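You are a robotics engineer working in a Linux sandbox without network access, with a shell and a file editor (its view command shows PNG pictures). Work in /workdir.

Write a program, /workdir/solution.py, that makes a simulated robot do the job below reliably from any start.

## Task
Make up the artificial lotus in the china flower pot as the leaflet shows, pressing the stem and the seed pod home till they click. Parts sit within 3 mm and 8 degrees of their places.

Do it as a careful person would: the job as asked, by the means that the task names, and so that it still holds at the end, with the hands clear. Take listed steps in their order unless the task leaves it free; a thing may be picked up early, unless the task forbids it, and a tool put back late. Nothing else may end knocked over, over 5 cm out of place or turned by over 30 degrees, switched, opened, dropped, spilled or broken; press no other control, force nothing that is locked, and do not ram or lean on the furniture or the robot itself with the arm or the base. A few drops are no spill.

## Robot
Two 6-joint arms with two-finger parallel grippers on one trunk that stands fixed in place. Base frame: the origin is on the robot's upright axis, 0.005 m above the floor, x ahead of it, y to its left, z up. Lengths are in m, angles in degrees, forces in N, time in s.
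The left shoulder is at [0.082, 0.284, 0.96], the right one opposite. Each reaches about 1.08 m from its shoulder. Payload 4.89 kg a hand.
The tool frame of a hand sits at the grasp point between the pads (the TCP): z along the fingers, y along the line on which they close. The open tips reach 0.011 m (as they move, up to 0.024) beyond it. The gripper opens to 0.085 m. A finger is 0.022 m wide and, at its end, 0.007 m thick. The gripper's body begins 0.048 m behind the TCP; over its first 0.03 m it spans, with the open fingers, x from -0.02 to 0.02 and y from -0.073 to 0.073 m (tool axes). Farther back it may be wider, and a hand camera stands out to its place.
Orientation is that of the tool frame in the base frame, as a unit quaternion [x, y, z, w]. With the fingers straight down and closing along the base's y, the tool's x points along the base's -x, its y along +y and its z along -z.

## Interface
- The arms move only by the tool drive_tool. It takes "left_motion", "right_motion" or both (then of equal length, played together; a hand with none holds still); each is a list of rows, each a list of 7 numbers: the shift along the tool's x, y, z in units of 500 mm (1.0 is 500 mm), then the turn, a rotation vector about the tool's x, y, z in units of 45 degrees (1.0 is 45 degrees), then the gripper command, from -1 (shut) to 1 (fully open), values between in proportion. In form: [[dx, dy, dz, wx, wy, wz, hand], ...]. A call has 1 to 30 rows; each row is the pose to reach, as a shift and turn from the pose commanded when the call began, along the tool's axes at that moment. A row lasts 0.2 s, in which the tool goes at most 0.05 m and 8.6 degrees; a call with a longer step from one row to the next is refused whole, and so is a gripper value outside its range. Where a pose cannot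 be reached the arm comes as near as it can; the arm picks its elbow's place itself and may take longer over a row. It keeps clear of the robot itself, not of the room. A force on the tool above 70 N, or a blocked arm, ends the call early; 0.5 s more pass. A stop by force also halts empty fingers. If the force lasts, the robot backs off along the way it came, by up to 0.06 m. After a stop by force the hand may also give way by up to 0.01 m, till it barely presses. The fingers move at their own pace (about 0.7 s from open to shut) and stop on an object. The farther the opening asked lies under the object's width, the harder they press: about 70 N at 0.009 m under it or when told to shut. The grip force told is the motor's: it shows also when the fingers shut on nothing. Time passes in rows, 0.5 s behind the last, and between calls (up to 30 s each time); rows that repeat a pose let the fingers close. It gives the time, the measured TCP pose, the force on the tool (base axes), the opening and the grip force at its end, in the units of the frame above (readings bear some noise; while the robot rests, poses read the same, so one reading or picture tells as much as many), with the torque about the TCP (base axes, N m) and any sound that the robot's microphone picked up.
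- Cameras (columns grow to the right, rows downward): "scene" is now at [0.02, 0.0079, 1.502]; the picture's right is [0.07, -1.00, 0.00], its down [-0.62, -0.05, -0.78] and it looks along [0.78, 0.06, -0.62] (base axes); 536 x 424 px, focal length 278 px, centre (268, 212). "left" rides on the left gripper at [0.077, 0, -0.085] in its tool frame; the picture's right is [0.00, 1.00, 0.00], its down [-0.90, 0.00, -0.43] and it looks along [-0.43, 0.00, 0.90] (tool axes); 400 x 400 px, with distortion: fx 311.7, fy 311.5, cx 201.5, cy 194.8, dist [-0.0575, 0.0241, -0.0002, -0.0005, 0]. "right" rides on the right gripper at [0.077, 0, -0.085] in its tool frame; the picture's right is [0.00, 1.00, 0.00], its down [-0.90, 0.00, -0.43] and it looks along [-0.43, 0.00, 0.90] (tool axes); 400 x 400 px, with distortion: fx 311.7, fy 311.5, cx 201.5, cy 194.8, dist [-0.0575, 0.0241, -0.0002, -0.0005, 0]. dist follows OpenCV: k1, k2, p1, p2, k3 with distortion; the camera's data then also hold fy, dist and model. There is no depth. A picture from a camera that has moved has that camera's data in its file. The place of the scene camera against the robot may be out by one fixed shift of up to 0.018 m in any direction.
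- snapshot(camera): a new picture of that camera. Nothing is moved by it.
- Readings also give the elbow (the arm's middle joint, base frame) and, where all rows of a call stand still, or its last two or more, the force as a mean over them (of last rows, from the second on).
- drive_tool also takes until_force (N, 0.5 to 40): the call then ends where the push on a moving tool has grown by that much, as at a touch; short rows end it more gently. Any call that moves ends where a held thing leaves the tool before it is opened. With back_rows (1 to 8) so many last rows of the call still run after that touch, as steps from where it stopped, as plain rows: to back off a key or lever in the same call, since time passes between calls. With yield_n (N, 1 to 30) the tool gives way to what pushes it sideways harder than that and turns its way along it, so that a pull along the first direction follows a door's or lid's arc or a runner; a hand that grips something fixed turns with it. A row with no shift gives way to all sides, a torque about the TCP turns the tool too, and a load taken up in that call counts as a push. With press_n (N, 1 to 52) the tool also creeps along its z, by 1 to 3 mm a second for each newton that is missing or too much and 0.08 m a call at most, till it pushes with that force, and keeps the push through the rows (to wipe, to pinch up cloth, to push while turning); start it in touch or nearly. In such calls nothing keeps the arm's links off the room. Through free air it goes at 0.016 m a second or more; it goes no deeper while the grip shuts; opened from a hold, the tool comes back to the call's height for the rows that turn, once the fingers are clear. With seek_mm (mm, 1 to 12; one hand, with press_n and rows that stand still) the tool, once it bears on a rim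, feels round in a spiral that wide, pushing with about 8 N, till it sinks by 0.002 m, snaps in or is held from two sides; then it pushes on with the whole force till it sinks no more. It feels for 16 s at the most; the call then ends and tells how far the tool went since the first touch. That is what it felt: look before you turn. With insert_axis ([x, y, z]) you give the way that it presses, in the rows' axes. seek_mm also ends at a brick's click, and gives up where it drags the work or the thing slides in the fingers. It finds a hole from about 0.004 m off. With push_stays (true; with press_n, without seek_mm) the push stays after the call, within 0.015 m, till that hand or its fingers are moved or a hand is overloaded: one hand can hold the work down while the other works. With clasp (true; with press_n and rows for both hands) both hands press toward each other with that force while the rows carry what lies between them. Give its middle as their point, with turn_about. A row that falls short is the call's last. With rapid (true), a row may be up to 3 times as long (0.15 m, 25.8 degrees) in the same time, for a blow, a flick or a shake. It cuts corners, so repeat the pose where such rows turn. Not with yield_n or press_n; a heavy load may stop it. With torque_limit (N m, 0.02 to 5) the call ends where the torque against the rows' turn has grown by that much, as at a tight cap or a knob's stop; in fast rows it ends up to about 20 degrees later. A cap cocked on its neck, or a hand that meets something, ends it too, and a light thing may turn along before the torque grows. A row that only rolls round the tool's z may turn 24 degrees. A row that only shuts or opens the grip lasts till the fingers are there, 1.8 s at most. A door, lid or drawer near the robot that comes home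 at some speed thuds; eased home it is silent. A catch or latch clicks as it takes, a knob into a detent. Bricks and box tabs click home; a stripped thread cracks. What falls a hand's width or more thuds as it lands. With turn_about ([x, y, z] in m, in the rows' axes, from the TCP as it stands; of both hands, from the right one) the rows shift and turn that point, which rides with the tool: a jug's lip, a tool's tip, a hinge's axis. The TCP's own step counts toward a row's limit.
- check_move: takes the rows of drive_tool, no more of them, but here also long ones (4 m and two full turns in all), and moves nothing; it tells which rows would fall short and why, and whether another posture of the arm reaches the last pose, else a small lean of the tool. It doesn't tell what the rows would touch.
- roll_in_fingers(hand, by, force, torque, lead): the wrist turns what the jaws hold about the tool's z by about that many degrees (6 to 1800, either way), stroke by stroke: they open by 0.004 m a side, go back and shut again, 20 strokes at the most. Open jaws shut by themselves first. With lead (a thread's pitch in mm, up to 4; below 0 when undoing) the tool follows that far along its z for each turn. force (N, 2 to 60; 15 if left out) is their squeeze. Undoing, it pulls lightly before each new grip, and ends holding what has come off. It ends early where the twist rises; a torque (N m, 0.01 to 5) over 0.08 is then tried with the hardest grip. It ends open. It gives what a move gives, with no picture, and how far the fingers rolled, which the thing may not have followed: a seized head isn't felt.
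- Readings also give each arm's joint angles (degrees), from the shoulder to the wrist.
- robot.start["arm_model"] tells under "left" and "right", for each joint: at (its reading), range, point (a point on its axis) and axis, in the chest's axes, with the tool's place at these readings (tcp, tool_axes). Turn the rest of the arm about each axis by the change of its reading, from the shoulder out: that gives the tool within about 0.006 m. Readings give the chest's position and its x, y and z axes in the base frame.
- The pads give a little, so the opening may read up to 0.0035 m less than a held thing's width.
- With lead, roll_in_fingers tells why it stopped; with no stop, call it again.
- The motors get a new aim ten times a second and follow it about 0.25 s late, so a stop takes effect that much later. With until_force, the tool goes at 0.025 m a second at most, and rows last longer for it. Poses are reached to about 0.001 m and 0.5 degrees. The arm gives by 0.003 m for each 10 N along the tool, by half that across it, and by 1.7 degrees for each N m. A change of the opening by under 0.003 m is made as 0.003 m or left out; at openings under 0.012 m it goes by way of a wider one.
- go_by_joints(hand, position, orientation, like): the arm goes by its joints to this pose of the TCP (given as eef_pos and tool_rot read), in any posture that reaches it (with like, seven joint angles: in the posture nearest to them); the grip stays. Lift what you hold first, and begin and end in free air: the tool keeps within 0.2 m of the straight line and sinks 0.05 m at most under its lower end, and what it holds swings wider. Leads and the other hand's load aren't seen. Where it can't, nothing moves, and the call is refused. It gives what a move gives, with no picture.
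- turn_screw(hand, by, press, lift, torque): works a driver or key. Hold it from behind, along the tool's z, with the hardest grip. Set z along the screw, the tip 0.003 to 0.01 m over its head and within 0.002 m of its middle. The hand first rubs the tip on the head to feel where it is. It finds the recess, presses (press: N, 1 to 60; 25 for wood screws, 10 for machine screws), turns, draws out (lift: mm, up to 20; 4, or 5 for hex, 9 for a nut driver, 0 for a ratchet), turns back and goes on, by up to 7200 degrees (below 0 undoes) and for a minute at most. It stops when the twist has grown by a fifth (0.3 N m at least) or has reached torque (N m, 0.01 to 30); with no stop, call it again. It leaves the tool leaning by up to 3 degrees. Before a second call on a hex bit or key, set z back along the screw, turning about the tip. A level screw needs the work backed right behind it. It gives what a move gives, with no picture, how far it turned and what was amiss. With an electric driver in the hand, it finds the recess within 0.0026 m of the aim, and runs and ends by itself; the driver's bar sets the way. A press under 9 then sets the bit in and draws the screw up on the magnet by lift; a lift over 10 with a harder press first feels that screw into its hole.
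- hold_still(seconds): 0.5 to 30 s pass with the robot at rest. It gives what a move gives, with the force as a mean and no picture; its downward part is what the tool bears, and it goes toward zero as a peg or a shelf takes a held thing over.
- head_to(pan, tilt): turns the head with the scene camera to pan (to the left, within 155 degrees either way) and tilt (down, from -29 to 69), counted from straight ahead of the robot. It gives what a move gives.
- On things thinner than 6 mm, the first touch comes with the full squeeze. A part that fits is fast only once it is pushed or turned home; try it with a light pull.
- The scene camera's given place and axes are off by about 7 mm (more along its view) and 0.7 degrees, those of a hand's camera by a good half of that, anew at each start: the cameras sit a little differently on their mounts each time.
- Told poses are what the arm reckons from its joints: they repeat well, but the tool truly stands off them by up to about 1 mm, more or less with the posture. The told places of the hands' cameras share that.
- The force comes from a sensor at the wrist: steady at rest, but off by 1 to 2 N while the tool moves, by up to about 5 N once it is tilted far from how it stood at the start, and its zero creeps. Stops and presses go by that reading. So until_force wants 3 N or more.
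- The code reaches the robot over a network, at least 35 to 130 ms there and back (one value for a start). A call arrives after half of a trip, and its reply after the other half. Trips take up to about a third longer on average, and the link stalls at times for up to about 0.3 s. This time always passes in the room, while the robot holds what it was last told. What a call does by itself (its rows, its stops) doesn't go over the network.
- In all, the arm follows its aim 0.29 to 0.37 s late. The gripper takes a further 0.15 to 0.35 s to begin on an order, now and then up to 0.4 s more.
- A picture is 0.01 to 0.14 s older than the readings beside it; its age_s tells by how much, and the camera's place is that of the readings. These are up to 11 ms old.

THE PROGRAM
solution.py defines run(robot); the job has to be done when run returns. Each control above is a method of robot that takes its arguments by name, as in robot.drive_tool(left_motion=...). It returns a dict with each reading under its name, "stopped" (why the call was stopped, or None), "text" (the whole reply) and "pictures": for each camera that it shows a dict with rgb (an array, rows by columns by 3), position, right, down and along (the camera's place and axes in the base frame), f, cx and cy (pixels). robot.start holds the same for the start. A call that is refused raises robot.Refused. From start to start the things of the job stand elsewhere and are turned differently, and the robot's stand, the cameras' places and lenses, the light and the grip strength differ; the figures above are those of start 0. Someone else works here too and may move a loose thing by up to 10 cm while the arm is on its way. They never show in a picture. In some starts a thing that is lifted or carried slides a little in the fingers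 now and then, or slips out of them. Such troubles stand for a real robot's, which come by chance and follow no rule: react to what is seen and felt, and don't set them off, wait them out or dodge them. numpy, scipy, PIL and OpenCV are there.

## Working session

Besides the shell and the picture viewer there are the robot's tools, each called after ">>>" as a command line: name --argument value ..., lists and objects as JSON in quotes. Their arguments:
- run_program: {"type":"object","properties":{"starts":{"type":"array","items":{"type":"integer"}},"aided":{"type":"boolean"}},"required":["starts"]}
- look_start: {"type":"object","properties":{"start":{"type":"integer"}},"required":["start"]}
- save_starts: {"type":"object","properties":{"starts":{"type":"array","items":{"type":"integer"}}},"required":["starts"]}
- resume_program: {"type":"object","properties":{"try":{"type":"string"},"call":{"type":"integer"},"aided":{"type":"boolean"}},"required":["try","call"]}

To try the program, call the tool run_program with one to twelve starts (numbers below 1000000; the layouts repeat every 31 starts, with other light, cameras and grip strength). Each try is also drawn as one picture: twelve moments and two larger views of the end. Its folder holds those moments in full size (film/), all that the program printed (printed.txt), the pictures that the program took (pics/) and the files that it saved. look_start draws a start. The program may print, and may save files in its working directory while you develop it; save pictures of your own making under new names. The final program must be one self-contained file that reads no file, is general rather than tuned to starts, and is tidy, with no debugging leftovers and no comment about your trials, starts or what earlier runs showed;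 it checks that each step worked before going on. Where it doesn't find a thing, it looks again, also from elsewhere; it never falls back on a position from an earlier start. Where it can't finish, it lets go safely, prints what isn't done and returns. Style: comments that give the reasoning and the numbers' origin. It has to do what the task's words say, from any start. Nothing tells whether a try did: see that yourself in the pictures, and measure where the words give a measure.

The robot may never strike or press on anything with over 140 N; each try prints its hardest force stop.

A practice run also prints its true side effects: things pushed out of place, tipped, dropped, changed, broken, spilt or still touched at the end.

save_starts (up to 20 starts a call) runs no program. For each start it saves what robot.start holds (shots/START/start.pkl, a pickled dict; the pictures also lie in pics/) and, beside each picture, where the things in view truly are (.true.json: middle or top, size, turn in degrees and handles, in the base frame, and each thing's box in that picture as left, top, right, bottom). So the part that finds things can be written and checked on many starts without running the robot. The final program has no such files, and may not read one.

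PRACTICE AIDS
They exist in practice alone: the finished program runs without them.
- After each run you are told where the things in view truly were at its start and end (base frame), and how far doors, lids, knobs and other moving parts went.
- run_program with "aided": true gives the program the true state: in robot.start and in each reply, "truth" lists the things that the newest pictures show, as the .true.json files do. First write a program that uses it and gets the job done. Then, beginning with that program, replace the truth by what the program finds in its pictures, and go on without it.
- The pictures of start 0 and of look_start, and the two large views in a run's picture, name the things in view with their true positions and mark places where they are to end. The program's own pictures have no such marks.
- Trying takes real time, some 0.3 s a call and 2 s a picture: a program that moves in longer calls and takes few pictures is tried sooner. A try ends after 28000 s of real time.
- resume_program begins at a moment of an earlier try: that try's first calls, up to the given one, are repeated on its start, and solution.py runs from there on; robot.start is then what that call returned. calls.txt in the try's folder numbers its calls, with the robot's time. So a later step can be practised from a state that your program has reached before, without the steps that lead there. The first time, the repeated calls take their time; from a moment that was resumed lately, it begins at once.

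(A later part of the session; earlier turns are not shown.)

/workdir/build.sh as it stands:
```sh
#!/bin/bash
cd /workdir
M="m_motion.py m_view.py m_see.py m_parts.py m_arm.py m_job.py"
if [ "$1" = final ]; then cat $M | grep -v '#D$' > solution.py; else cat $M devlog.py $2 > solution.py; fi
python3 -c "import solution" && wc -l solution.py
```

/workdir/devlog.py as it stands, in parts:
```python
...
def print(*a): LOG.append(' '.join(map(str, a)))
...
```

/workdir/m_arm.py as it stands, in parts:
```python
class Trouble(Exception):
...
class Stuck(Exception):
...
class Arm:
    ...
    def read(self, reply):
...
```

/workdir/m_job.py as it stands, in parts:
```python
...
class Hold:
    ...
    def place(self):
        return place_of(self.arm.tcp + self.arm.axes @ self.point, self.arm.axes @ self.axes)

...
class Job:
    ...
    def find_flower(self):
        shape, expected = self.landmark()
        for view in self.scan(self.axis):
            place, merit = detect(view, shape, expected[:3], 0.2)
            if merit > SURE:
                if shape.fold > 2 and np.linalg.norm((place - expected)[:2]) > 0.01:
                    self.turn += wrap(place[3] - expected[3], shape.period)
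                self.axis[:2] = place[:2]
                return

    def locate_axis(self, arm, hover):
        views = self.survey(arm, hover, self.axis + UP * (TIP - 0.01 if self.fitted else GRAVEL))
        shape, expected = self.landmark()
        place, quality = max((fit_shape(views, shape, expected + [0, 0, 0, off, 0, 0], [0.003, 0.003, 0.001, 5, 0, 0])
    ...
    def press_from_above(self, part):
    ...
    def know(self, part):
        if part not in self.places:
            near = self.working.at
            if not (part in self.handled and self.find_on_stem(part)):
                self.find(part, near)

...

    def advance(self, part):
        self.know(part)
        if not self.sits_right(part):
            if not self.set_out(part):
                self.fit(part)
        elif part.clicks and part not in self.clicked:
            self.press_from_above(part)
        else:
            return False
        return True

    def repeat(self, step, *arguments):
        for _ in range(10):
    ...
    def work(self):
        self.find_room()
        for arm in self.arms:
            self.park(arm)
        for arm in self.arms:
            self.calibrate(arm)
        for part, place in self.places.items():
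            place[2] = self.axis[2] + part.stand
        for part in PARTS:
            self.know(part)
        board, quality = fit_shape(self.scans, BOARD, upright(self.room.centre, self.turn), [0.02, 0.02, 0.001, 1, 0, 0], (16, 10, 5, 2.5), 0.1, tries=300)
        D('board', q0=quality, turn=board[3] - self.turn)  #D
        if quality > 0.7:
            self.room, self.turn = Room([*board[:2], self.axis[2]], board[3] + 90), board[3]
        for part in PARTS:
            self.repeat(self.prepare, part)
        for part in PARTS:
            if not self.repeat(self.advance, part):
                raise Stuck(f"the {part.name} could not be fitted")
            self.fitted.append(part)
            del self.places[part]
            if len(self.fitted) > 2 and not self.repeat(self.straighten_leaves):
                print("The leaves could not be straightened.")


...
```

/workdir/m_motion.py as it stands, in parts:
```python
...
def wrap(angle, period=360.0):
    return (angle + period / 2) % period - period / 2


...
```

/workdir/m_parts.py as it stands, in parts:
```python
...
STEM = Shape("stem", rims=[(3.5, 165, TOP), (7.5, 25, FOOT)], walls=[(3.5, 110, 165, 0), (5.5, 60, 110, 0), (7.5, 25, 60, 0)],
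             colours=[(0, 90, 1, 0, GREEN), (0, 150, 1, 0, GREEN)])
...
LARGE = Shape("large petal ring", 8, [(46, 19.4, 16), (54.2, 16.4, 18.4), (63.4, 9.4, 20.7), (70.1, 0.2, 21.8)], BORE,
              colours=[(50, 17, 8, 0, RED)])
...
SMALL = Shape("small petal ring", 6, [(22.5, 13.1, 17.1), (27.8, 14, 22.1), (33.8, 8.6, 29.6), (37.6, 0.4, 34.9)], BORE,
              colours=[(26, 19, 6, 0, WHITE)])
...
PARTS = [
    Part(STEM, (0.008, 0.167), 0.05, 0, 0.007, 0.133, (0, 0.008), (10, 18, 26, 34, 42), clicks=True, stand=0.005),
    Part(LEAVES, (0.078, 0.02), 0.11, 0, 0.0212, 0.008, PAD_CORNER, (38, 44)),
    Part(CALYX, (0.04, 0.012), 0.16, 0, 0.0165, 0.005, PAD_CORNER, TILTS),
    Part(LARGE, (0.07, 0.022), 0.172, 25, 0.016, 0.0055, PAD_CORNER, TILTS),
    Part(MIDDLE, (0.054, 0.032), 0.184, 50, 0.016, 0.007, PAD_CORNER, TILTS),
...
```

```bash
cd /workdir && head -30 runs/034_start0/forces.txt | cut -c1-160; grep -n "turn over" -A6 runs/034_start20/log.txt | head -40 | cut -c1-170; grep -n "turn over" -A6 runs/034_start23/log.txt | head -40| cut -c1-170; head -14 runs/034_start0/log.txt | cut -c1-200
```

```text
1 park/go/move at=[519.6 387.7 1010.3] f=[0.7 0.3 -0.4] m=[-3.0 11.0 -1.0] o=85.2 
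2 park/go/move at=[489.7 -254.6 1009.8] f=[0.3 0.1 -0.2] m=[-3.0 4.0 1.0] o=85.2 
3 view_from/go/move at=[679.0 182.8 951.5] f=[0.5 0.7 1.1] m=[2.0 14.0 -7.0] o=85.2 
5 view_from/go/move at=[680.1 183.5 978.0] f=[0.5 0.2 1.1] m=[8.0 14.0 -6.0] o=85.2 
7 park/go/move at=[519.1 386.4 1037.0] f=[0.2 0.1 0.2] m=[1.0 4.0 -1.0] o=85.2 
8 view_from/go/move at=[720.2 -91.4 978.2] f=[-0.1 1.9 -0.5] m=[-13.0 5.0 -6.0] o=85.2 
10 park/go/move at=[490.4 -254.3 1036.5] f=[0.1 -0.4 0.0] m=[5.0 2.0 1.0] o=85.2 
11 view_from/go/move at=[650.1 381.0 979.0] f=[0.3 0.5 1.5] m=[4.0 12.0 -6.0] o=85.2 
13 view_from/go/move at=[710.7 163.9 851.3] f=[0.6 1.0 1.4] m=[-1.0 19.0 -10.0] o=85.2 
15 view_from/go/move at=[706.0 166.7 822.7] f=[1.5 0.8 2.7] m=[18.0 41.0 -16.0] o=85.2 
17 view_from/go/move at=[721.9 154.8 841.7] f=[0.0 0.6 1.1] m=[-7.0 3.0 -1.0] o=85.2 
19 view_from/go/move at=[731.4 163.6 839.7] f=[0.2 -0.5 1.1] m=[11.0 2.0 2.0] o=85.2 
21 view_from/go/move at=[726.9 178.8 825.1] f=[1.1 0.9 2.4] m=[26.0 13.0 -10.0] o=85.2 
23 view_from/go/move at=[665.4 209.4 899.6] f=[1.3 -0.3 1.1] m=[12.0 21.0 -7.0] o=85.2 
25 view_from/go/move at=[690.7 93.7 880.9] f=[0.5 0.1 1.5] m=[9.0 19.0 -1.0] o=85.2 
27 view_from/go/move at=[657.7 258.2 881.1] f=[0.5 -0.1 1.6] m=[8.0 20.0 -1.0] o=85.2 
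29 view_from/go/move at=[679.2 182.5 978.6] f=[0.3 0.8 1.1] m=[3.0 10.0 -7.0] o=85.2 
31 view_from/go/move at=[805.4 181.6 850.8] f=[-0.2 0.3 1.9] m=[6.0 15.0 -1.0] o=85.2 
33 view_from/go/move at=[800.1 181.3 822.1] f=[0.8 0.5 2.5] m=[15.0 34.0 -10.0] o=85.2 
35 view_from/go/move at=[816.6 172.2 840.2] f=[-0.9 0.3 0.2] m=[-5.0 -12.0 0.0] o=85.2 
37 view_from/go/move at=[826.0 181.5 839.5] f=[-0.5 -0.3 0.9] m=[11.0 -8.0 2.0] o=85.2 
39 view_from/go/move at=[824.0 197.1 824.2] f=[0.2 -0.3 2.1] m=[32.0 1.0 1.0] o=85.2 
41 view_from/go/move at=[760.5 227.0 899.6] f=[0.8 0.4 1.4] m=[11.0 18.0 -6.0] o=85.2 
43 view_from/go/move at=[784.9 110.8 880.1] f=[0.5 1.3 1.5] m=[-2.0 19.0 -13.0] o=85.2 
45 view_from/go/move at=[753.8 276.3 880.2] f=[0.5 0.0 1.4] m=[7.0 18.0 1.0] o=85.2 
47 park/go/move at=[519.3 387.6 1038.6] f=[0.5 0.1 -0.2] m=[-1.0 6.0 0.0] o=85.2 
48 view_from/go/move at=[692.1 105.4 979.9] f=[0.1 1.4 -0.6] m=[-8.0 2.0 -1.0] o=85.2 
50 view_from/go/move at=[806.0 148.1 848.1] f=[0.2 1.6 -0.3] m=[-14.0 5.0 -6.0] o=85.2 
52 view_from/go/move at=[803.3 143.6 820.0] f=[0.7 2.5 -0.4] m=[-9.0 12.0 -9.0] o=85.2 
54 view_from/go/move at=[812.2 157.4 836.1] f=[-0.2 0.2 0.0] m=[-1.0 -1.0 1.0] o=85.2 
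120:415/131 turn over middle petal ring    hand=right ease=0.50 grip=[130.0 -40.0] down=[130.0 62.9] to=[24.7 -7.4 0.1]
121-422/134 rests    q0=[0.8 0.7 9.0]
122-422/134 hover middle [0.6 -0.6 34.3 -23.2 -54.3 171.1] t180 q0.90 
123-428/134 grip middle [0.6 -0.6 34.3 -23.2 -54.3 171.1] t180 q0.00  o=15.90 sq=38.80 off=[0.4 0.8 1.4]
124-440/137 CHECK middle [48.5 275.4 183.5 -0.6 0.0 0.0] t0 q0.12  off=[0.0 -0.4 -1.5] turn=-11.41
125-442/138 rests    q0=[9.9 9.4 3.6]
126-442/138 found middle [1.2 -1.8 3.5 -0.2 0.4 -0.4] t0 q0.99 
--
173:585/187 turn over seed pod    hand=left ease=0.50 grip=[-230.0 -40.0] down=[-230.0 30.7] to=[-23.5 -7.6 1.0]
174-591/190 rests    q0=[1.0 0.6 8.0 4.5 2.0]
175-591/190 hover seed p [10.0 -9.4 17.7 -16.7 -49.9 -52.7] t73 q0.80 
176-598/190 grip seed p [10.0 -9.4 17.7 -16.7 -49.9 -52.7] t73 q0.00  o=25.50 sq=36.30 off=[-0.2 0.3 -1.3]
177-610/193 CHECK seed p [59.3 -211.6 209.1 -3.0 0.0 0.0] t0 q0.07  off=[0.7 -0.3 0.1] turn=-9.02
178-612/194 rests    q0=[10.0 9.9 4.5 6.4 6.9]
179-612/194 found seed p [-0.7 -1.1 0.8 0.4 -1.2 0.8] t0 q1.00 
174:573/186 turn over seed pod    hand=left ease=0.50 grip=[-302.3 -40.0] down=[-312.3 60.7] to=[-19.9 -8.1 0.8]
175-579/189 rests    q0=[1.0 1.7 3.3 4.2 6.7]
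176-579/189 hover seed p [0.2 0.1 28.9 -19.9 -125.0 -127.3] t180 q0.67 
177-584/189 grip seed p [0.2 0.1 28.9 -19.9 -125.0 -127.3] t180 q0.00  o=25.60 sq=18.80 off=[-0.1 0.2 3.3]
178-595/191 CHECK seed p [18.8 -207.1 211.1 23.2 0.0 0.0] t73 q0.11  off=[-0.8 -0.3 -1.1] turn=-1.50
179-597/192 rests    q0=[2.7 2.5 9.9 10.0 5.5]
180-597/192 found seed p [-6.6 -7.6 33.2 23.7 -97.1 87.4] t73 q1.00 
181:597/192 turn over seed pod    hand=left ease=0.50 grip=[-312.3 -40.0] down=[-312.3 13.7] to=[-19.2 -8.5 1.3]
182-603/195 rests    q0=[1.3 0.9 7.5 5.1 1.7]
183-603/195 hover seed p [-8.4 -10.7 13.1 26.0 -54.1 44.8] t73 q0.75 
184-610/195 grip seed p [-8.4 -10.7 13.1 26.0 -54.1 44.8] t73 q0.00  o=25.60 sq=18.90 off=[0.1 -0.1 -0.5]
185-  !! 611 stopped in row 8 (left hand): the held thing left the tool; the commanded pose is now the measured one
186-Trying again: stopped in row 8 (left hand): the held thing left the tool; the commanded pose is now the measured one.
187-618/197 CHECK seed p [21.1 -205.4 213.3 7.0 0.0 0.0] t73 q0.07  off=[-0.5 -0.6 -0.0] turn=-26.73
--
190:620/198 turn over seed pod    hand=left ease=0.50 grip=[-312.3 -40.0] down=[-312.3 14.2] to=[-19.2 -8.5 1.2]
191-626/201 rests    q0=[0.7 1.3 7.4 4.7 3.3]
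192-626/201 hover seed p [-8.2 -10.6 14.2 -23.9 -56.6 44.2] t73 q0.74 
193-633/201 grip seed p [-8.2 -10.6 14.2 -23.9 -56.6 44.2] t73 q0.00  o=25.60 sq=19.20 off=[0.4 0.2 -1.1]
194-644/203 CHECK seed p [21.8 -202.6 207.8 -5.3 0.0 0.0] t0 q0.09  off=[1.2 1.2 0.6] turn=19.00
195-646/204 rests    q0=[9.9 9.9 5.1 5.3 5.7]
196-646/204 found seed p [-0.7 -0.7 1.1 -0.4 -2.0 1.5] t0 q0.99 
4/1 pot  [2.0 2.8 -1.9 0.0 0.0 0.0] t0 q0.98 
6/2 found calyx [2.7 3.2 -1.9 -0.4 0.0 0.0] t0 q0.90 
6/2 found large  [2.2 4.1 -0.4 -0.6 0.0 0.0] t0 q0.81 
6/2 found middle [1.6 4.0 -0.9 -0.5 0.0 0.0] t0 q0.87 
6/2 found small  [1.8 3.0 -0.8 -0.5 0.0 0.0] t0 q0.60 
6/2 found seed p [2.7 2.8 -1.9 -0.7 0.0 0.0] t0 q1.00 
12/4 found stem [1.6 2.9 -2.5 0.0 0.0 0.0] t0 q0.87 
12/4 found leaf c [2.4 3.1 -1.8 -0.4 0.0 0.0] t0 q1.00 
28/12 cal  [-87.9 -21.3 -1.9 0.0 0.0 0.0] t0 q0.03  misfit=0.00 counts=[18, 1, 3, 4, 4, 3, 1, 3] mount=[0.0 0.0 0.0 0.0 0.0 0.0]
30/13 pot  [2.9 2.5 -2.6 0.0 0.0 0.0] t0 q0.98 
46/21 cal  [-0.4 0.1 0.2 0.0 0.0 0.0] t0 q0.95  misfit=0.48 counts=[18, 18, 18, 18, 18, 18, 13, 18] mount=[2.0 -2.0 -2.3 -0.3 0.3 -0.2]
49/22 pot  [-0.8 0.1 -5.3 0.0 0.0 0.0] t0 q1.00 
65/30 cal  [-0.5 -0.3 0.1 0.0 0.0 0.0] t0 q0.98  misfit=0.44 counts=[18, 18, 18, 18, 18, 18, 11, 18] mount=[0.6 -0.3 -4.0 0.2 0.0 -0.2]
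65/30 board    q0=0.93 turn=0.14
```

```bash
cd /workdir && ./build.sh && cat hist.py && python3 hist.py 034_start0 pot 2>&1 | head -20
```

```text
1381 solution.py
import sys,pickle
S=pickle.load(open(f'runs/{sys.argv[1]}/shots.pkl','rb'))
for n in sys.argv[2:]:
    last=None; out=[]
    for i,p in enumerate(S):
        t=[v for k,v in p['truth'].items() if n in k]
        if not t: continue
        t=t[0]; cur=(t['yaw'],t['tilt'],tuple(t['centre']))
        if cur!=last: out.append(f"{i}:{p['name'].split('/')[0][:6]} y{t['yaw']} t{t['tilt']} {[int(round(c*1000)) for c in t['centre']]}")
        last=cur
    print(n, ' | '.join(out))
pot 0:view_f y-81.0 t0 [729, 148, 777] | 4:view_f y-82.0 t0 [815, 165, 777] | 5:view_f y-82.0 t0 [823, 166, 777] | 39:survey y-82.0 t0 [822, 166, 777] | 108:survey y-82.0 t0 [823, 166, 777]
```

```bash
cd /workdir && mkdir -p bak && cp m_*.py bak/ && python3 - <<'E'
s=open('m_job.py').read()
s=s.replace('''        self.axis[:2] = place[:2]
        if self.fitted:
            low =''','''        self.axis[:2] = place[:2]
        if shape.fold > 2 and abs(wrap(place[3] - expected[3], shape.period)) > 4.5:
            self.places[self.fitted.pop()] = place
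            raise Trouble(f"the {shape.name} has turned on the stem")
        if self.fitted:
            low =''')
s=s.replace('''    def advance(self, part):
        self.know(part)
''','''    def advance(self):
        part = PARTS[len(self.fitted)]
        self.know(part)
''')
s=s.replace('''            self.press_from_above(part)
        else:
            return False
        return True
''','''            self.press_from_above(part)
        else:
            self.fitted.append(part)
            del self.places[part]
        return part not in self.fitted
''')
s=s.replace('''        for part in PARTS:
            if not self.repeat(self.advance, part):
                raise Stuck(f"the {part.name} could not be fitted")
            self.fitted.append(part)
            del self.places[part]
            if len(self.fitted) > 2 and not self.repeat(self.straighten_leaves):
                print("The leaves could not be straightened.")
''','''        for _ in range(2 * len(PARTS)):
            if not self.repeat(self.advance):
                break
            if len(self.fitted) > 2 and not self.repeat(self.straighten_leaves):
                print("The leaves could not be straightened.")
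            if self.fitted == PARTS:
                return
        raise Stuck(f"the {PARTS[len(self.fitted)].name} could not be fitted")
''')
open('m_job.py','w').write(s)
E
cat > ex12.py <<'E'


_fit = Job.fit; SEEN = set(); FAKE = set()
def fit2(self, part):
    if part in SEEN or part.shape is STEM: return _fit(self, part)
    t = part.turn; part.turn += 9
    try: _fit(self, part); SEEN.add(part)
    finally: part.turn = t
Job.fit = fit2
_sr = Job.sits_right
def sr2(self, part):
    if part.shape in (LARGE, SMALL) and part in SEEN and part not in FAKE:
        FAKE.add(part); return True
    return _sr(self, part)
Job.sits_right = sr2
E
./build.sh dev ex12.py
```

```text
1402 solution.py
```

>>> run_program --starts '[1]' --aided true

```text
start 1: the program ran to its end; ended at 837 s after 572 calls; force stops 0; side effects: none; picture: runs/035_start1/film.png
truly, at the start (base frame, m): china flower pot middle [0.824, 0.105, 0.776], turned -89.0 degrees; leaf collar middle [0.763, 0.373, 0.748], turned -81.0 degrees; lotus calyx middle [0.927, 0.213, 0.744], turned -89.0 degrees; large petal ring middle [0.946, -0.231, 0.75], turned -25.0 degrees; middle petal ring middle [0.772, -0.049, 0.755], turned -89.0 degrees; small petal ring middle [0.936, -0.003, 0.756], turned -89.0 degrees; lotus stem middle [0.909, 0.326, 0.827], turned -89.0 degrees; lotus seed pod middle [0.761, 0.233, 0.752], turned -89.0 degrees
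truly, at the end (base frame, m): china flower pot middle [0.824, 0.105, 0.776], turned -89.0 degrees; leaf collar middle [0.823, 0.104, 0.858], turned -88.0 degrees; large petal ring middle [0.824, 0.105, 0.921], turned -20.0 degrees; middle petal ring middle [0.824, 0.102, 0.938], turned -88.0 degrees; small petal ring middle [0.824, 0.105, 0.951], turned -75.0 degrees; lotus stem middle [0.824, 0.105, 0.872], turned -89.0 degrees; lotus seed pod middle [0.824, 0.105, 0.961], turned -89.0 degrees
END stem:0.0/0 leaf :1.4/1 calyx:0.3/0 large:0.0/-1 middl:0.4/2 small:0.0/-1 seed :1.0/0 NOTES ['272 the large petal ring has turned on the s', '448 the small petal ring has turned on the s']
```

```bash
cd /workdir && grep -v "^.*held" runs/035_start1/log.txt | sed -n '18,200p' | cut -c1-130 | grep -E "CHECK|plan|grip|Trying|pressed|straighten"
```

```text
79/30 pressed    clicks=1 h=[0.2 0.5 -1.4] f=[-2.3 0.6 9.5]
88/33 CHECK stem [-0.2 -1.2 0.9 0.0 0.0 0.0] t0 q0.90  off=[0.1 0.2 0.2] turn=5.52
88/33 plan leaf collar    hand=left ease=0.68 turn=50.00 tilt=38.00 swing=0.36
105/39 grip leaf c [0.5 -0.2 0.2 0.1 0.0 0.0] t0 q0.00  o=20.00 sq=30.20 off=[0.4 -0.1 0.3]
127/44 CHECK leaf c [0.5 -0.7 0.7 0.0 0.0 0.0] t0 q0.82  off=[-0.2 -0.2 0.1] turn=13.81
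127/44 plan leaf collar    hand=left ease=0.88 turn=55.00 tilt=38.00 swing=-13.81
141/48 grip leaf c [0.8 -0.8 0.2 -0.2 0.3 -0.8] t0 q0.00  o=19.60 sq=26.80 off=[0.3 0.3 -0.0]
156/52 CHECK leaf c [0.4 -0.6 0.5 -0.1 0.0 0.0] t0 q0.81  off=[-0.3 -0.1 -0.1] turn=0.66
156/52 plan calyx    hand=left ease=1.50 turn=55.00 tilt=38.00 swing=8.52
176/58 grip calyx [-0.3 -0.8 0.6 0.2 -0.0 0.0] t0 q0.00  o=15.90 sq=46.00 off=[0.3 0.1 -0.6]
194/63 CHECK calyx [0.2 -1.2 0.7 -0.3 0.0 0.0] t0 q0.67  off=[-0.0 -0.1 0.0] turn=8.45
194/63 plan calyx    hand=left ease=1.50 turn=55.00 tilt=38.00 swing=-8.45
210/67 grip calyx [0.3 -1.1 0.4 -0.4 -0.1 -0.5] t0 q0.00  o=15.90 sq=38.70 off=[-0.2 0.1 -1.1]
223/71 CHECK calyx [0.2 -0.7 0.8 0.1 0.0 0.0] t0 q0.67  off=[0.5 0.5 0.2] turn=1.90
225/72 plan large petal ring    hand=right ease=2.25 turn=55.00 tilt=38.00 swing=14.00
246/78 grip large  [1.1 -0.5 0.3 0.2 0.0 0.0] t0 q0.00  o=15.60 sq=40.10 off=[-0.3 -0.2 0.4]
264/83 CHECK large  [0.8 -0.3 0.5 -0.2 0.0 0.0] t0 q0.92  off=[0.5 0.2 -0.1] turn=9.60
266/84 plan middle petal ring    hand=right ease=1.94 turn=55.00 tilt=38.00 swing=6.90
Trying again: the large petal ring has turned on the stem.
272/87 plan large petal ring    hand=left ease=2.23 turn=55.00 tilt=38.00 swing=-9.54
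290/91 grip large  [0.0 -0.2 0.3 -0.4 -0.1 -0.0] t0 q0.00  o=15.60 sq=42.40 off=[-0.2 0.5 0.1]
304/95 CHECK large  [0.1 -0.3 0.3 -0.6 0.0 0.0] t0 q0.87  off=[-0.5 0.0 -0.3] turn=0.21
306/96 plan middle petal ring    hand=right ease=1.94 turn=55.00 tilt=38.00 swing=6.90
327/102 grip middle [1.4 -1.0 0.2 0.4 0.0 0.0] t0 q0.00  o=15.90 sq=48.90 off=[-0.1 -0.1 0.3]
344/107 CHECK middle [0.3 -0.2 0.2 0.2 0.0 0.0] t0 q0.89  off=[-0.5 -0.1 -0.5] turn=9.45
344/107 plan middle petal ring    hand=left ease=2.28 turn=55.00 tilt=38.00 swing=-9.45
362/111 grip middle [-0.7 -0.2 -0.2 0.1 0.3 -0.1] t0 q0.00  o=15.90 sq=49.60 off=[0.1 0.2 0.4]
377/115 CHECK middle [-0.0 -1.1 -0.4 -0.2 0.0 0.0] t0 q0.86  off=[-0.6 0.0 -1.1] turn=3.98
377/115 plan middle petal ring    hand=left ease=2.28 turn=55.00 tilt=38.00 swing=-3.98
393/119 grip middle [-0.2 -0.9 -0.2 -0.2 0.2 -0.2] t0 q0.00  o=15.90 sq=45.40 off=[0.2 0.1 0.3]
406/123 CHECK middle [0.4 -1.1 -0.1 -0.0 0.0 0.0] t0 q0.85  off=[-0.1 -0.0 -0.8] turn=2.18
408/124 plan small petal ring    hand=right ease=1.44 turn=60.89 tilt=38.00 swing=23.11
424/130 grip small  [1.2 -0.7 0.7 0.4 0.0 0.0] t0 q0.00  o=74.40 sq=31.50 off=[-0.1 -0.2 0.4]
439/135 CHECK small  [1.0 -1.1 -0.0 0.5 0.0 0.0] t0 q0.73  off=[-0.2 0.4 -0.7] turn=9.24
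441/136 plan seed pod    hand=left ease=0.81 turn=115.00 tilt=12.00 swing=8.40
Trying again: the small petal ring has turned on the stem.
448/139 plan small petal ring    hand=left ease=0.90 turn=36.10 tilt=38.00 swing=-8.90
462/143 grip small  [0.2 -1.2 -0.3 0.1 -0.5 0.1] t0 q0.00  o=74.40 sq=30.90 off=[-0.4 -0.6 0.3]
477/147 CHECK small  [-0.3 -1.0 0.2 0.2 0.0 0.0] t0 q0.72  off=[-0.2 -0.4 -0.5] turn=-1.01
479/148 plan seed pod    hand=left ease=0.66 turn=115.00 tilt=12.00 swing=8.40
496/154 grip seed p [0.2 0.2 0.0 0.1 0.0 0.0] t0 q0.00  o=25.60 sq=40.00 off=[0.2 -0.1 -0.2]
511/159 CHECK seed p [0.2 0.1 0.3 0.3 0.0 0.0] t0 q0.96  off=[-0.2 -0.3 1.6] turn=9.04
511/159 plan seed pod    hand=left ease=2.30 turn=55.00 tilt=12.00 swing=-9.04
525/163 grip seed p [-0.2 -1.2 0.1 0.8 -2.0 0.5] t0 q0.00  o=25.60 sq=40.50 off=[-0.3 -0.0 0.5]
540/167 CHECK seed p [-0.4 -1.0 0.3 -0.4 0.0 0.0] t0 q0.93  off=[0.2 -0.4 1.7] turn=-3.57
540/167 plan seed pod    hand=left ease=2.05 turn=55.00 tilt=12.00 swing=3.57
554/171 grip seed p [-0.5 -1.9 0.3 0.1 -2.1 0.3] t0 q0.00  o=26.00 sq=40.50 off=[-0.3 0.2 0.2]
569/175 CHECK seed p [-0.6 -1.3 0.2 -0.2 0.0 0.0] t0 q0.88  off=[-0.0 -0.7 0.6] turn=-0.43
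```

View /workdir/runs/035_start1/film.png

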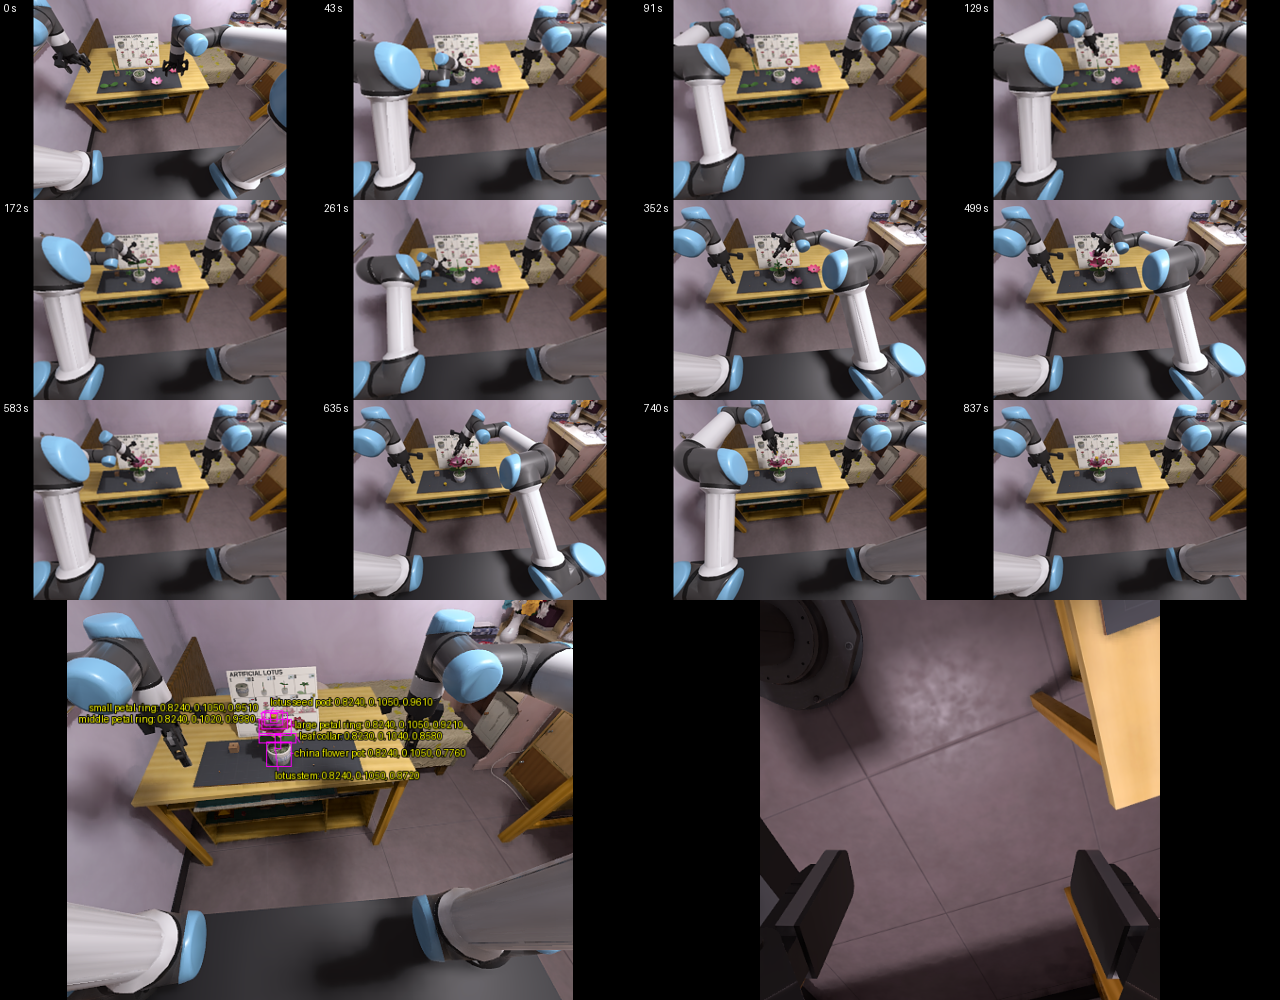

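```bash
cd /workdir && ./build.sh
```

```text
1387 solution.py
```

>>> run_program --starts '[37,38,39,40,41,42,43,44,45,46,47,48]' --aided true

```text
start 37: the program ran to its end; ended at 591 s after 362 calls; force stops 0; side effects: none; picture: runs/036_start37/film.png
truly, at the start (base frame, m): china flower pot middle [0.728, 0.174, 0.787], turned -81.0 degrees; leaf collar middle [0.632, 0.432, 0.759], turned -73.0 degrees; lotus calyx middle [0.815, 0.296, 0.756], turned -81.0 degrees; large petal ring middle [0.893, -0.149, 0.761], turned -148.0 degrees; middle petal ring middle [0.697, 0.015, 0.766], turned -81.0 degrees; small petal ring middle [0.854, 0.083, 0.767], turned -81.0 degrees; lotus stem middle [0.783, 0.405, 0.838], turned -81.0 degrees; lotus seed pod middle [0.648, 0.293, 0.764], turned -81.0 degrees
truly, at the end (base frame, m): china flower pot middle [0.661, 0.193, 0.787], turned -82.0 degrees; leaf collar middle [0.661, 0.194, 0.869], turned -81.0 degrees; large petal ring middle [0.661, 0.193, 0.933], turned -146.0 degrees; middle petal ring middle [0.662, 0.19, 0.949], turned -82.0 degrees; small petal ring middle [0.66, 0.193, 0.962], turned -65.0 degrees; lotus seed pod middle [0.661, 0.193, 0.972], turned -80.0 degrees; dark grey work board middle [0.748, 0.177, 0.76], turned -81.0 degrees
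END stem:0.0/2 leaf :1.0/1 calyx:0.6/0 large:1.0/1 middl:1.3/1 small:1.4/2 seed :0.0/2 NOTES ['moved china flower pot 0.070 @4', '361 there is no room for the left arm', '361 there is no room for the left arm', '361 there is no room for the left arm', '361 there is no room for the left arm', '361 there is no room for the left arm', '361 there is no room for the left arm', '361 there is no room for the left arm', '361 there is no room for the left arm', '361 there is no room for the left arm', '361 there is no room for the left arm']

start 38: the program ran to its end; ended at 533 s after 338 calls; force stops 0; side effects: none; picture: runs/036_start38/film.png
truly, at the start (base frame, m): china flower pot middle [0.819, 0.133, 0.782], turned -82.0 degrees; leaf collar middle [0.726, 0.392, 0.754], turned -74.0 degrees; lotus calyx middle [0.908, 0.253, 0.751], turned -82.0 degrees; large petal ring middle [0.954, -0.171, 0.756], turned 104.0 degrees; middle petal ring middle [0.787, -0.026, 0.761], turned -82.0 degrees; small petal ring middle [0.944, 0.04, 0.762], turned -82.0 degrees; lotus stem middle [0.876, 0.364, 0.833], turned -82.0 degrees; lotus seed pod middle [0.741, 0.253, 0.759], turned -82.0 degrees
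truly, at the end (base frame, m): china flower pot middle [0.819, 0.133, 0.782], turned -82.0 degrees; leaf collar middle [0.819, 0.132, 0.865], turned -82.0 degrees; large petal ring middle [0.82, 0.132, 0.928], turned 124.0 degrees; middle petal ring middle [0.82, 0.13, 0.945], turned -83.0 degrees; small petal ring middle [0.82, 0.133, 0.958], turned -66.0 degrees; lotus stem middle [0.819, 0.133, 0.878], turned -82.0 degrees; lotus seed pod middle [0.819, 0.133, 0.967], turned -82.0 degrees
END stem:0.0/0 leaf :1.0/0 calyx:0.6/0 large:1.4/1 middl:1.3/0 small:1.4/1 seed :0.0/0 NOTES []

start 39: the program ran to its end; ended at 512 s after 330 calls; force stops 0; side effects: none; picture: runs/036_start39/film.png
truly, at the start (base frame, m): china flower pot middle [0.67, 0.4, 0.778], turned -51.0 degrees; leaf collar middle [0.457, 0.575, 0.75], turned -43.0 degrees; lotus calyx middle [0.684, 0.548, 0.746], turned -51.0 degrees; large petal ring middle [0.965, 0.216, 0.752], turned 139.0 degrees; middle petal ring middle [0.723, 0.246, 0.756], turned -51.0 degrees; small petal ring middle [0.824, 0.383, 0.758], turned -51.0 degrees; lotus stem middle [0.601, 0.627, 0.829], turned -51.0 degrees; lotus seed pod middle [0.541, 0.463, 0.754], turned -51.0 degrees; dark grey work board middle [0.685, 0.412, 0.751], turned -51.0 degrees
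truly, at the end (base frame, m): china flower pot middle [0.67, 0.4, 0.778], turned -51.0 degrees; leaf collar middle [0.669, 0.4, 0.86], turned -51.0 degrees; large petal ring middle [0.669, 0.399, 0.923], turned 154.0 degrees; middle petal ring middle [0.671, 0.398, 0.94], turned -52.0 degrees; small petal ring middle [0.669, 0.4, 0.953], turned -36.0 degrees; lotus seed pod middle [0.67, 0.4, 0.963], turned -51.0 degrees; dark grey work board middle [0.685, 0.412, 0.751], turned -51.0 degrees
END stem:0.0/-1 leaf :1.0/0 calyx:0.3/-1 large:1.4/0 middl:0.6/0 small:1.0/0 seed :1.0/0 NOTES ['329 there is no room for the left arm', '329 there is no room for the left arm', '329 there is no room for the left arm', '329 there is no room for the left arm', '329 there is no room for the left arm', '329 there is no room for the left arm', '329 there is no room for the left arm', '329 there is no room for the left arm', '329 there is no room for the left arm', '329 there is no room for the left arm']

start 40: the program ran to its end; ended at 527 s after 334 calls; force stops 0; side effects: none; picture: runs/036_start40/film.png
truly, at the start (base frame, m): china flower pot middle [0.805, 0.01, 0.773], turned -93.0 degrees; leaf collar middle [0.763, 0.282, 0.745], turned -85.0 degrees; lotus calyx middle [0.915, 0.111, 0.741], turned -93.0 degrees; large petal ring middle [0.835, -0.334, 0.746], turned 68.0 degrees; middle petal ring middle [0.742, -0.14, 0.751], turned -93.0 degrees; small petal ring middle [0.909, -0.106, 0.752], turned -93.0 degrees; lotus stem middle [0.906, 0.225, 0.824], turned -93.0 degrees; lotus seed pod middle [0.751, 0.142, 0.749], turned -93.0 degrees; dark grey work board middle [0.825, 0.009, 0.746], turned -93.0 degrees
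truly, at the end (base frame, m): china flower pot middle [0.805, 0.01, 0.773], turned -93.0 degrees; leaf collar middle [0.804, 0.01, 0.855], turned -92.0 degrees; large petal ring middle [0.805, 0.009, 0.918], turned 68.0 degrees; middle petal ring middle [0.805, 0.006, 0.935], turned -94.0 degrees; small petal ring middle [0.804, 0.01, 0.948], turned -78.0 degrees; lotus stem middle [0.805, 0.01, 0.869], turned -92.0 degrees; lotus seed pod middle [0.805, 0.01, 0.958], turned -94.0 degrees
END stem:0.0/1 leaf :1.0/1 calyx:0.8/-1 large:1.0/1 middl:1.4/0 small:1.0/0 seed :1.0/-1 NOTES []

start 41: the program ran to its end; ended at 532 s after 340 calls; force stops 0; side effects: none; picture: runs/036_start41/film.png
truly, at the start (base frame, m): china flower pot middle [0.735, 0.183, 0.778], turned -87.0 degrees; leaf collar middle [0.664, 0.449, 0.75], turned -79.0 degrees; lotus calyx middle [0.833, 0.295, 0.747], turned -87.0 degrees; large petal ring middle [0.779, -0.164, 0.752], turned -57.0 degrees; middle petal ring middle [0.689, 0.027, 0.757], turned -87.0 degrees; small petal ring middle [0.851, 0.079, 0.758], turned -87.0 degrees; lotus stem middle [0.812, 0.408, 0.829], turned -87.0 degrees; lotus seed pod middle [0.667, 0.309, 0.755], turned -87.0 degrees; dark grey work board middle [0.755, 0.184, 0.751], turned -87.0 degrees
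truly, at the end (base frame, m): china flower pot middle [0.736, 0.182, 0.778], turned -87.0 degrees; leaf collar middle [0.735, 0.183, 0.86], turned -87.0 degrees; large petal ring middle [0.735, 0.182, 0.924], turned -61.0 degrees; middle petal ring middle [0.736, 0.179, 0.94], turned -87.0 degrees; small petal ring middle [0.736, 0.183, 0.953], turned -72.0 degrees; lotus stem middle [0.736, 0.182, 0.874], turned -87.0 degrees; lotus seed pod middle [0.736, 0.182, 0.963], turned -88.0 degrees; dark grey work board middle [0.755, 0.184, 0.751], turned -87.0 degrees
END stem:0.0/0 leaf :1.4/0 calyx:1.4/0 large:1.4/1 middl:1.1/1 small:1.4/0 seed :0.0/-1 NOTES []

start 42: the program ran to its end; ended at 553 s after 334 calls; force stops 0; side effects: none; picture: runs/036_start42/film.png
truly, at the start (base frame, m): china flower pot middle [0.801, 0.047, 0.791], turned -90.0 degrees; leaf collar middle [0.747, 0.317, 0.763], turned -82.0 degrees; lotus calyx middle [0.906, 0.153, 0.759], turned -90.0 degrees; large petal ring middle [0.864, -0.213, 0.764], turned -90.0 degrees; middle petal ring middle [0.745, -0.105, 0.769], turned -90.0 degrees; small petal ring middle [0.91, -0.064, 0.77], turned -90.0 degrees; lotus stem middle [0.892, 0.267, 0.842], turned -90.0 degrees; lotus seed pod middle [0.742, 0.177, 0.767], turned -90.0 degrees
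truly, at the end (base frame, m): china flower pot middle [0.801, 0.047, 0.791], turned -90.0 degrees; leaf collar middle [0.8, 0.047, 0.873], turned -90.0 degrees; large petal ring middle [0.801, 0.047, 0.936], turned -111.0 degrees; middle petal ring middle [0.801, 0.044, 0.953], turned -92.0 degrees; small petal ring middle [0.8, 0.047, 0.966], turned -75.0 degrees; lotus stem middle [0.801, 0.047, 0.887], turned -90.0 degrees; lotus seed pod middle [0.801, 0.047, 0.976], turned -91.0 degrees
END stem:0.0/0 leaf :1.0/0 calyx:0.7/0 large:0.0/-1 middl:0.4/-1 small:1.0/0 seed :1.0/-1 NOTES []

start 43: the program ran to its end; ended at 553 s after 346 calls; force stops 0; side effects: none; picture: runs/036_start43/film.png
truly, at the start (base frame, m): china flower pot middle [0.796, -0.023, 0.774], turned -90.0 degrees; leaf collar middle [0.743, 0.247, 0.746], turned -82.0 degrees; lotus calyx middle [0.901, 0.082, 0.743], turned -90.0 degrees; large petal ring middle [0.859, -0.284, 0.748], turned -90.0 degrees; middle petal ring middle [0.74, -0.175, 0.753], turned -90.0 degrees; small petal ring middle [0.905, -0.134, 0.754], turned -90.0 degrees; lotus stem middle [0.887, 0.196, 0.825], turned -90.0 degrees; lotus seed pod middle [0.737, 0.107, 0.751], turned -90.0 degrees
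truly, at the end (base frame, m): china flower pot middle [0.796, -0.023, 0.774], turned -90.0 degrees; leaf collar middle [0.796, -0.023, 0.857], turned -93.0 degrees; large petal ring middle [0.795, -0.024, 0.92], turned -111.0 degrees; middle petal ring middle [0.796, -0.026, 0.937], turned -91.0 degrees; small petal ring middle [0.796, -0.023, 0.95], turned -75.0 degrees; lotus stem middle [0.796, -0.023, 0.87], turned -90.0 degrees; lotus seed pod middle [0.796, -0.023, 0.959], turned -91.0 degrees
END stem:0.0/0 leaf :0.0/-3 calyx:1.0/-1 large:1.4/-1 middl:1.1/0 small:1.0/0 seed :0.0/-1 NOTES []

start 44: the program ran to its end; ended at 525 s after 340 calls; force stops 0; side effects: none; picture: runs/036_start44/film.png
truly, at the start (base frame, m): china flower pot middle [0.751, 0.092, 0.772], turned -77.0 degrees; leaf collar middle [0.635, 0.342, 0.745], turned -69.0 degrees; lotus calyx middle [0.828, 0.22, 0.741], turned -77.0 degrees; large petal ring middle [0.881, -0.236, 0.746], turned 61.0 degrees; middle petal ring middle [0.733, -0.069, 0.751], turned -77.0 degrees; small petal ring middle [0.883, 0.01, 0.752], turned -77.0 degrees; lotus stem middle [0.787, 0.327, 0.823], turned -77.0 degrees; lotus seed pod middle [0.662, 0.204, 0.749], turned -77.0 degrees
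truly, at the end (base frame, m): china flower pot middle [0.751, 0.092, 0.772], turned -77.0 degrees; leaf collar middle [0.751, 0.092, 0.855], turned -77.0 degrees; large petal ring middle [0.75, 0.092, 0.918], turned 37.0 degrees; middle petal ring middle [0.751, 0.089, 0.935], turned -78.0 degrees; small petal ring middle [0.75, 0.092, 0.948], turned -62.0 degrees; lotus stem middle [0.751, 0.092, 0.868], turned -77.0 degrees; lotus seed pod middle [0.751, 0.092, 0.957], turned -77.0 degrees
END stem:0.0/0 leaf :0.0/0 calyx:0.6/0 large:1.0/-1 middl:0.7/0 small:1.4/0 seed :0.0/0 NOTES []

start 45: the program ran to its end; ended at 346 s after 240 calls; force stops 0; side effects: lotus calyx is still touched; picture: runs/036_start45/film.png
truly, at the start (base frame, m): china flower pot middle [0.583, -0.441, 0.791], turned -127.0 degrees; leaf collar middle [0.703, -0.194, 0.763], turned -119.0 degrees; lotus calyx middle [0.731, -0.421, 0.759], turned -127.0 degrees; large petal ring middle [0.477, -0.687, 0.765], turned -127.0 degrees; middle petal ring middle [0.446, -0.529, 0.769], turned -127.0 degrees; small petal ring middle [0.603, -0.596, 0.771], turned -127.0 degrees; lotus stem middle [0.788, -0.321, 0.842], turned -127.0 degrees; lotus seed pod middle [0.614, -0.302, 0.767], turned -127.0 degrees; dark grey work board middle [0.599, -0.454, 0.764], turned -127.0 degrees; lotus leaflet middle [0.796, -0.68, 0.877], turned -128.0 degrees
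truly, at the end (base frame, m): china flower pot middle [0.576, -0.444, 0.791], turned -123.0 degrees; leaf collar middle [0.576, -0.444, 0.873], turned -93.0 degrees; lotus calyx middle [0.579, -0.447, 0.968], turned -62.0 degrees; large petal ring middle [0.477, -0.687, 0.765], turned -127.0 degrees; middle petal ring middle [0.447, -0.529, 0.769], turned -127.0 degrees; small petal ring middle [0.604, -0.596, 0.771], turned -127.0 degrees; lotus stem middle [0.576, -0.444, 0.887], turned -124.0 degrees; lotus seed pod middle [0.614, -0.302, 0.767], turned -127.0 degrees; dark grey work board middle [0.599, -0.454, 0.764], turned -127.0 degrees; lotus leaflet middle [0.796, -0.68, 0.877], turned -128.0 degrees
END stem:0.0/-1 leaf :1.0/28 calyx:34.0/-17 large:313.7/16 middl:238.7/-3 small:249.6/-19 seed :254.7/-4 NOTES ['62 the stem has been moved', 'moved china flower pot 0.004 @68', 'pot tilt 6 @68', 'pot tilt 6 @69', 'pot tilt 6 @70', 'pot tilt 7 @71', 'pot tilt 7 @72', '199 the arm was blocked; the commanded pose ', 'moved china flower pot 0.011 @73', 'pot tilt 9 @73', 'pot tilt 9 @74', 'pot tilt 8 @75', 'pot tilt 8 @76', 'pot tilt 8 @77', 'pot tilt 8 @78', 'pot tilt 8 @79', 'pot tilt 8 @80', 'pot tilt 8 @81', 'pot tilt 8 @82', 'pot tilt 7 @83', 'pot tilt 7 @84', 'pot tilt 7 @85', 'pot tilt 8 @86', 'pot tilt 8 @87', 'pot tilt 8 @88', 'pot tilt 7 @89', 'moved china flower pot 0.004 @90', 'pot tilt 1 @90', '239 the large petal ring is nowhere to be se']

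start 46: the program ran to its end; ended at 614 s after 371 calls; force stops 0; side effects: none; picture: runs/036_start46/film.png
truly, at the start (base frame, m): china flower pot middle [0.845, 0.069, 0.785], turned -81.0 degrees; leaf collar middle [0.749, 0.327, 0.757], turned -73.0 degrees; lotus calyx middle [0.932, 0.191, 0.753], turned -81.0 degrees; large petal ring middle [1.021, -0.246, 0.758], turned -88.0 degrees; middle petal ring middle [0.814, -0.09, 0.763], turned -81.0 degrees; small petal ring middle [0.97, -0.023, 0.764], turned -81.0 degrees; lotus stem middle [0.9, 0.3, 0.836], turned -81.0 degrees; lotus seed pod middle [0.765, 0.188, 0.761], turned -81.0 degrees
truly, at the end (base frame, m): china flower pot middle [0.845, 0.069, 0.785], turned -81.0 degrees; leaf collar middle [0.845, 0.069, 0.867], turned -81.0 degrees; large petal ring middle [0.845, 0.069, 0.93], turned -101.0 degrees; middle petal ring middle [0.845, 0.066, 0.947], turned -83.0 degrees; small petal ring middle [0.844, 0.07, 0.96], turned -66.0 degrees; lotus stem middle [0.845, 0.069, 0.881], turned -80.0 degrees; lotus seed pod middle [0.845, 0.069, 0.97], turned -82.0 degrees
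END stem:0.0/1 leaf :0.0/0 calyx:0.9/2 large:0.0/0 middl:0.5/-1 small:1.4/0 seed :1.0/-1 NOTES []

start 47: the program ran to its end; ended at 553 s after 343 calls; force stops 0; side effects: none; picture: runs/036_start47/film.png
truly, at the start (base frame, m): china flower pot middle [0.842, 0.064, 0.786], turned -87.0 degrees; leaf collar middle [0.774, 0.331, 0.759], turned -79.0 degrees; lotus calyx middle [0.941, 0.175, 0.755], turned -87.0 degrees; large petal ring middle [0.919, -0.193, 0.76], turned -87.0 degrees; middle petal ring middle [0.794, -0.091, 0.765], turned -87.0 degrees; small petal ring middle [0.956, -0.041, 0.766], turned -87.0 degrees; lotus stem middle [0.921, 0.288, 0.837], turned -87.0 degrees; lotus seed pod middle [0.776, 0.191, 0.763], turned -87.0 degrees
truly, at the end (base frame, m): china flower pot middle [0.842, 0.064, 0.786], turned -87.0 degrees; leaf collar middle [0.841, 0.064, 0.869], turned -87.0 degrees; large petal ring middle [0.841, 0.063, 0.932], turned -107.0 degrees; middle petal ring middle [0.842, 0.061, 0.949], turned -88.0 degrees; small petal ring middle [0.841, 0.064, 0.962], turned -73.0 degrees; lotus stem middle [0.842, 0.064, 0.882], turned -88.0 degrees; lotus seed pod middle [0.842, 0.064, 0.971], turned -87.0 degrees
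END stem:0.0/-1 leaf :1.0/0 calyx:1.1/-2 large:1.4/0 middl:0.4/0 small:1.4/-1 seed :0.0/0 NOTES []

start 48: the program ran to its end; ended at 533 s after 327 calls; force stops 0; side effects: none; picture: runs/036_start48/film.png
truly, at the start (base frame, m): china flower pot middle [0.826, 0.079, 0.79], turned -83.0 degrees; leaf collar middle [0.739, 0.34, 0.762], turned -75.0 degrees; lotus calyx middle [0.917, 0.197, 0.758], turned -83.0 degrees; large petal ring middle [0.922, -0.172, 0.764], turned -83.0 degrees; middle petal ring middle [0.79, -0.079, 0.769], turned -83.0 degrees; small petal ring middle [0.948, -0.017, 0.77], turned -83.0 degrees; lotus stem middle [0.889, 0.308, 0.841], turned -83.0 degrees; lotus seed pod middle [0.751, 0.201, 0.766], turned -83.0 degrees
truly, at the end (base frame, m): china flower pot middle [0.826, 0.079, 0.79], turned -83.0 degrees; leaf collar middle [0.826, 0.079, 0.872], turned -83.0 degrees; large petal ring middle [0.826, 0.079, 0.936], turned -103.0 degrees; middle petal ring middle [0.826, 0.076, 0.952], turned -84.0 degrees; small petal ring middle [0.825, 0.079, 0.965], turned -68.0 degrees; lotus stem middle [0.826, 0.079, 0.886], turned -83.0 degrees; lotus seed pod middle [0.826, 0.079, 0.975], turned -83.0 degrees
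END stem:1.0/0 leaf :1.0/0 calyx:1.1/0 large:0.0/0 middl:0.5/0 small:1.0/0 seed :1.0/0 NOTES []
```

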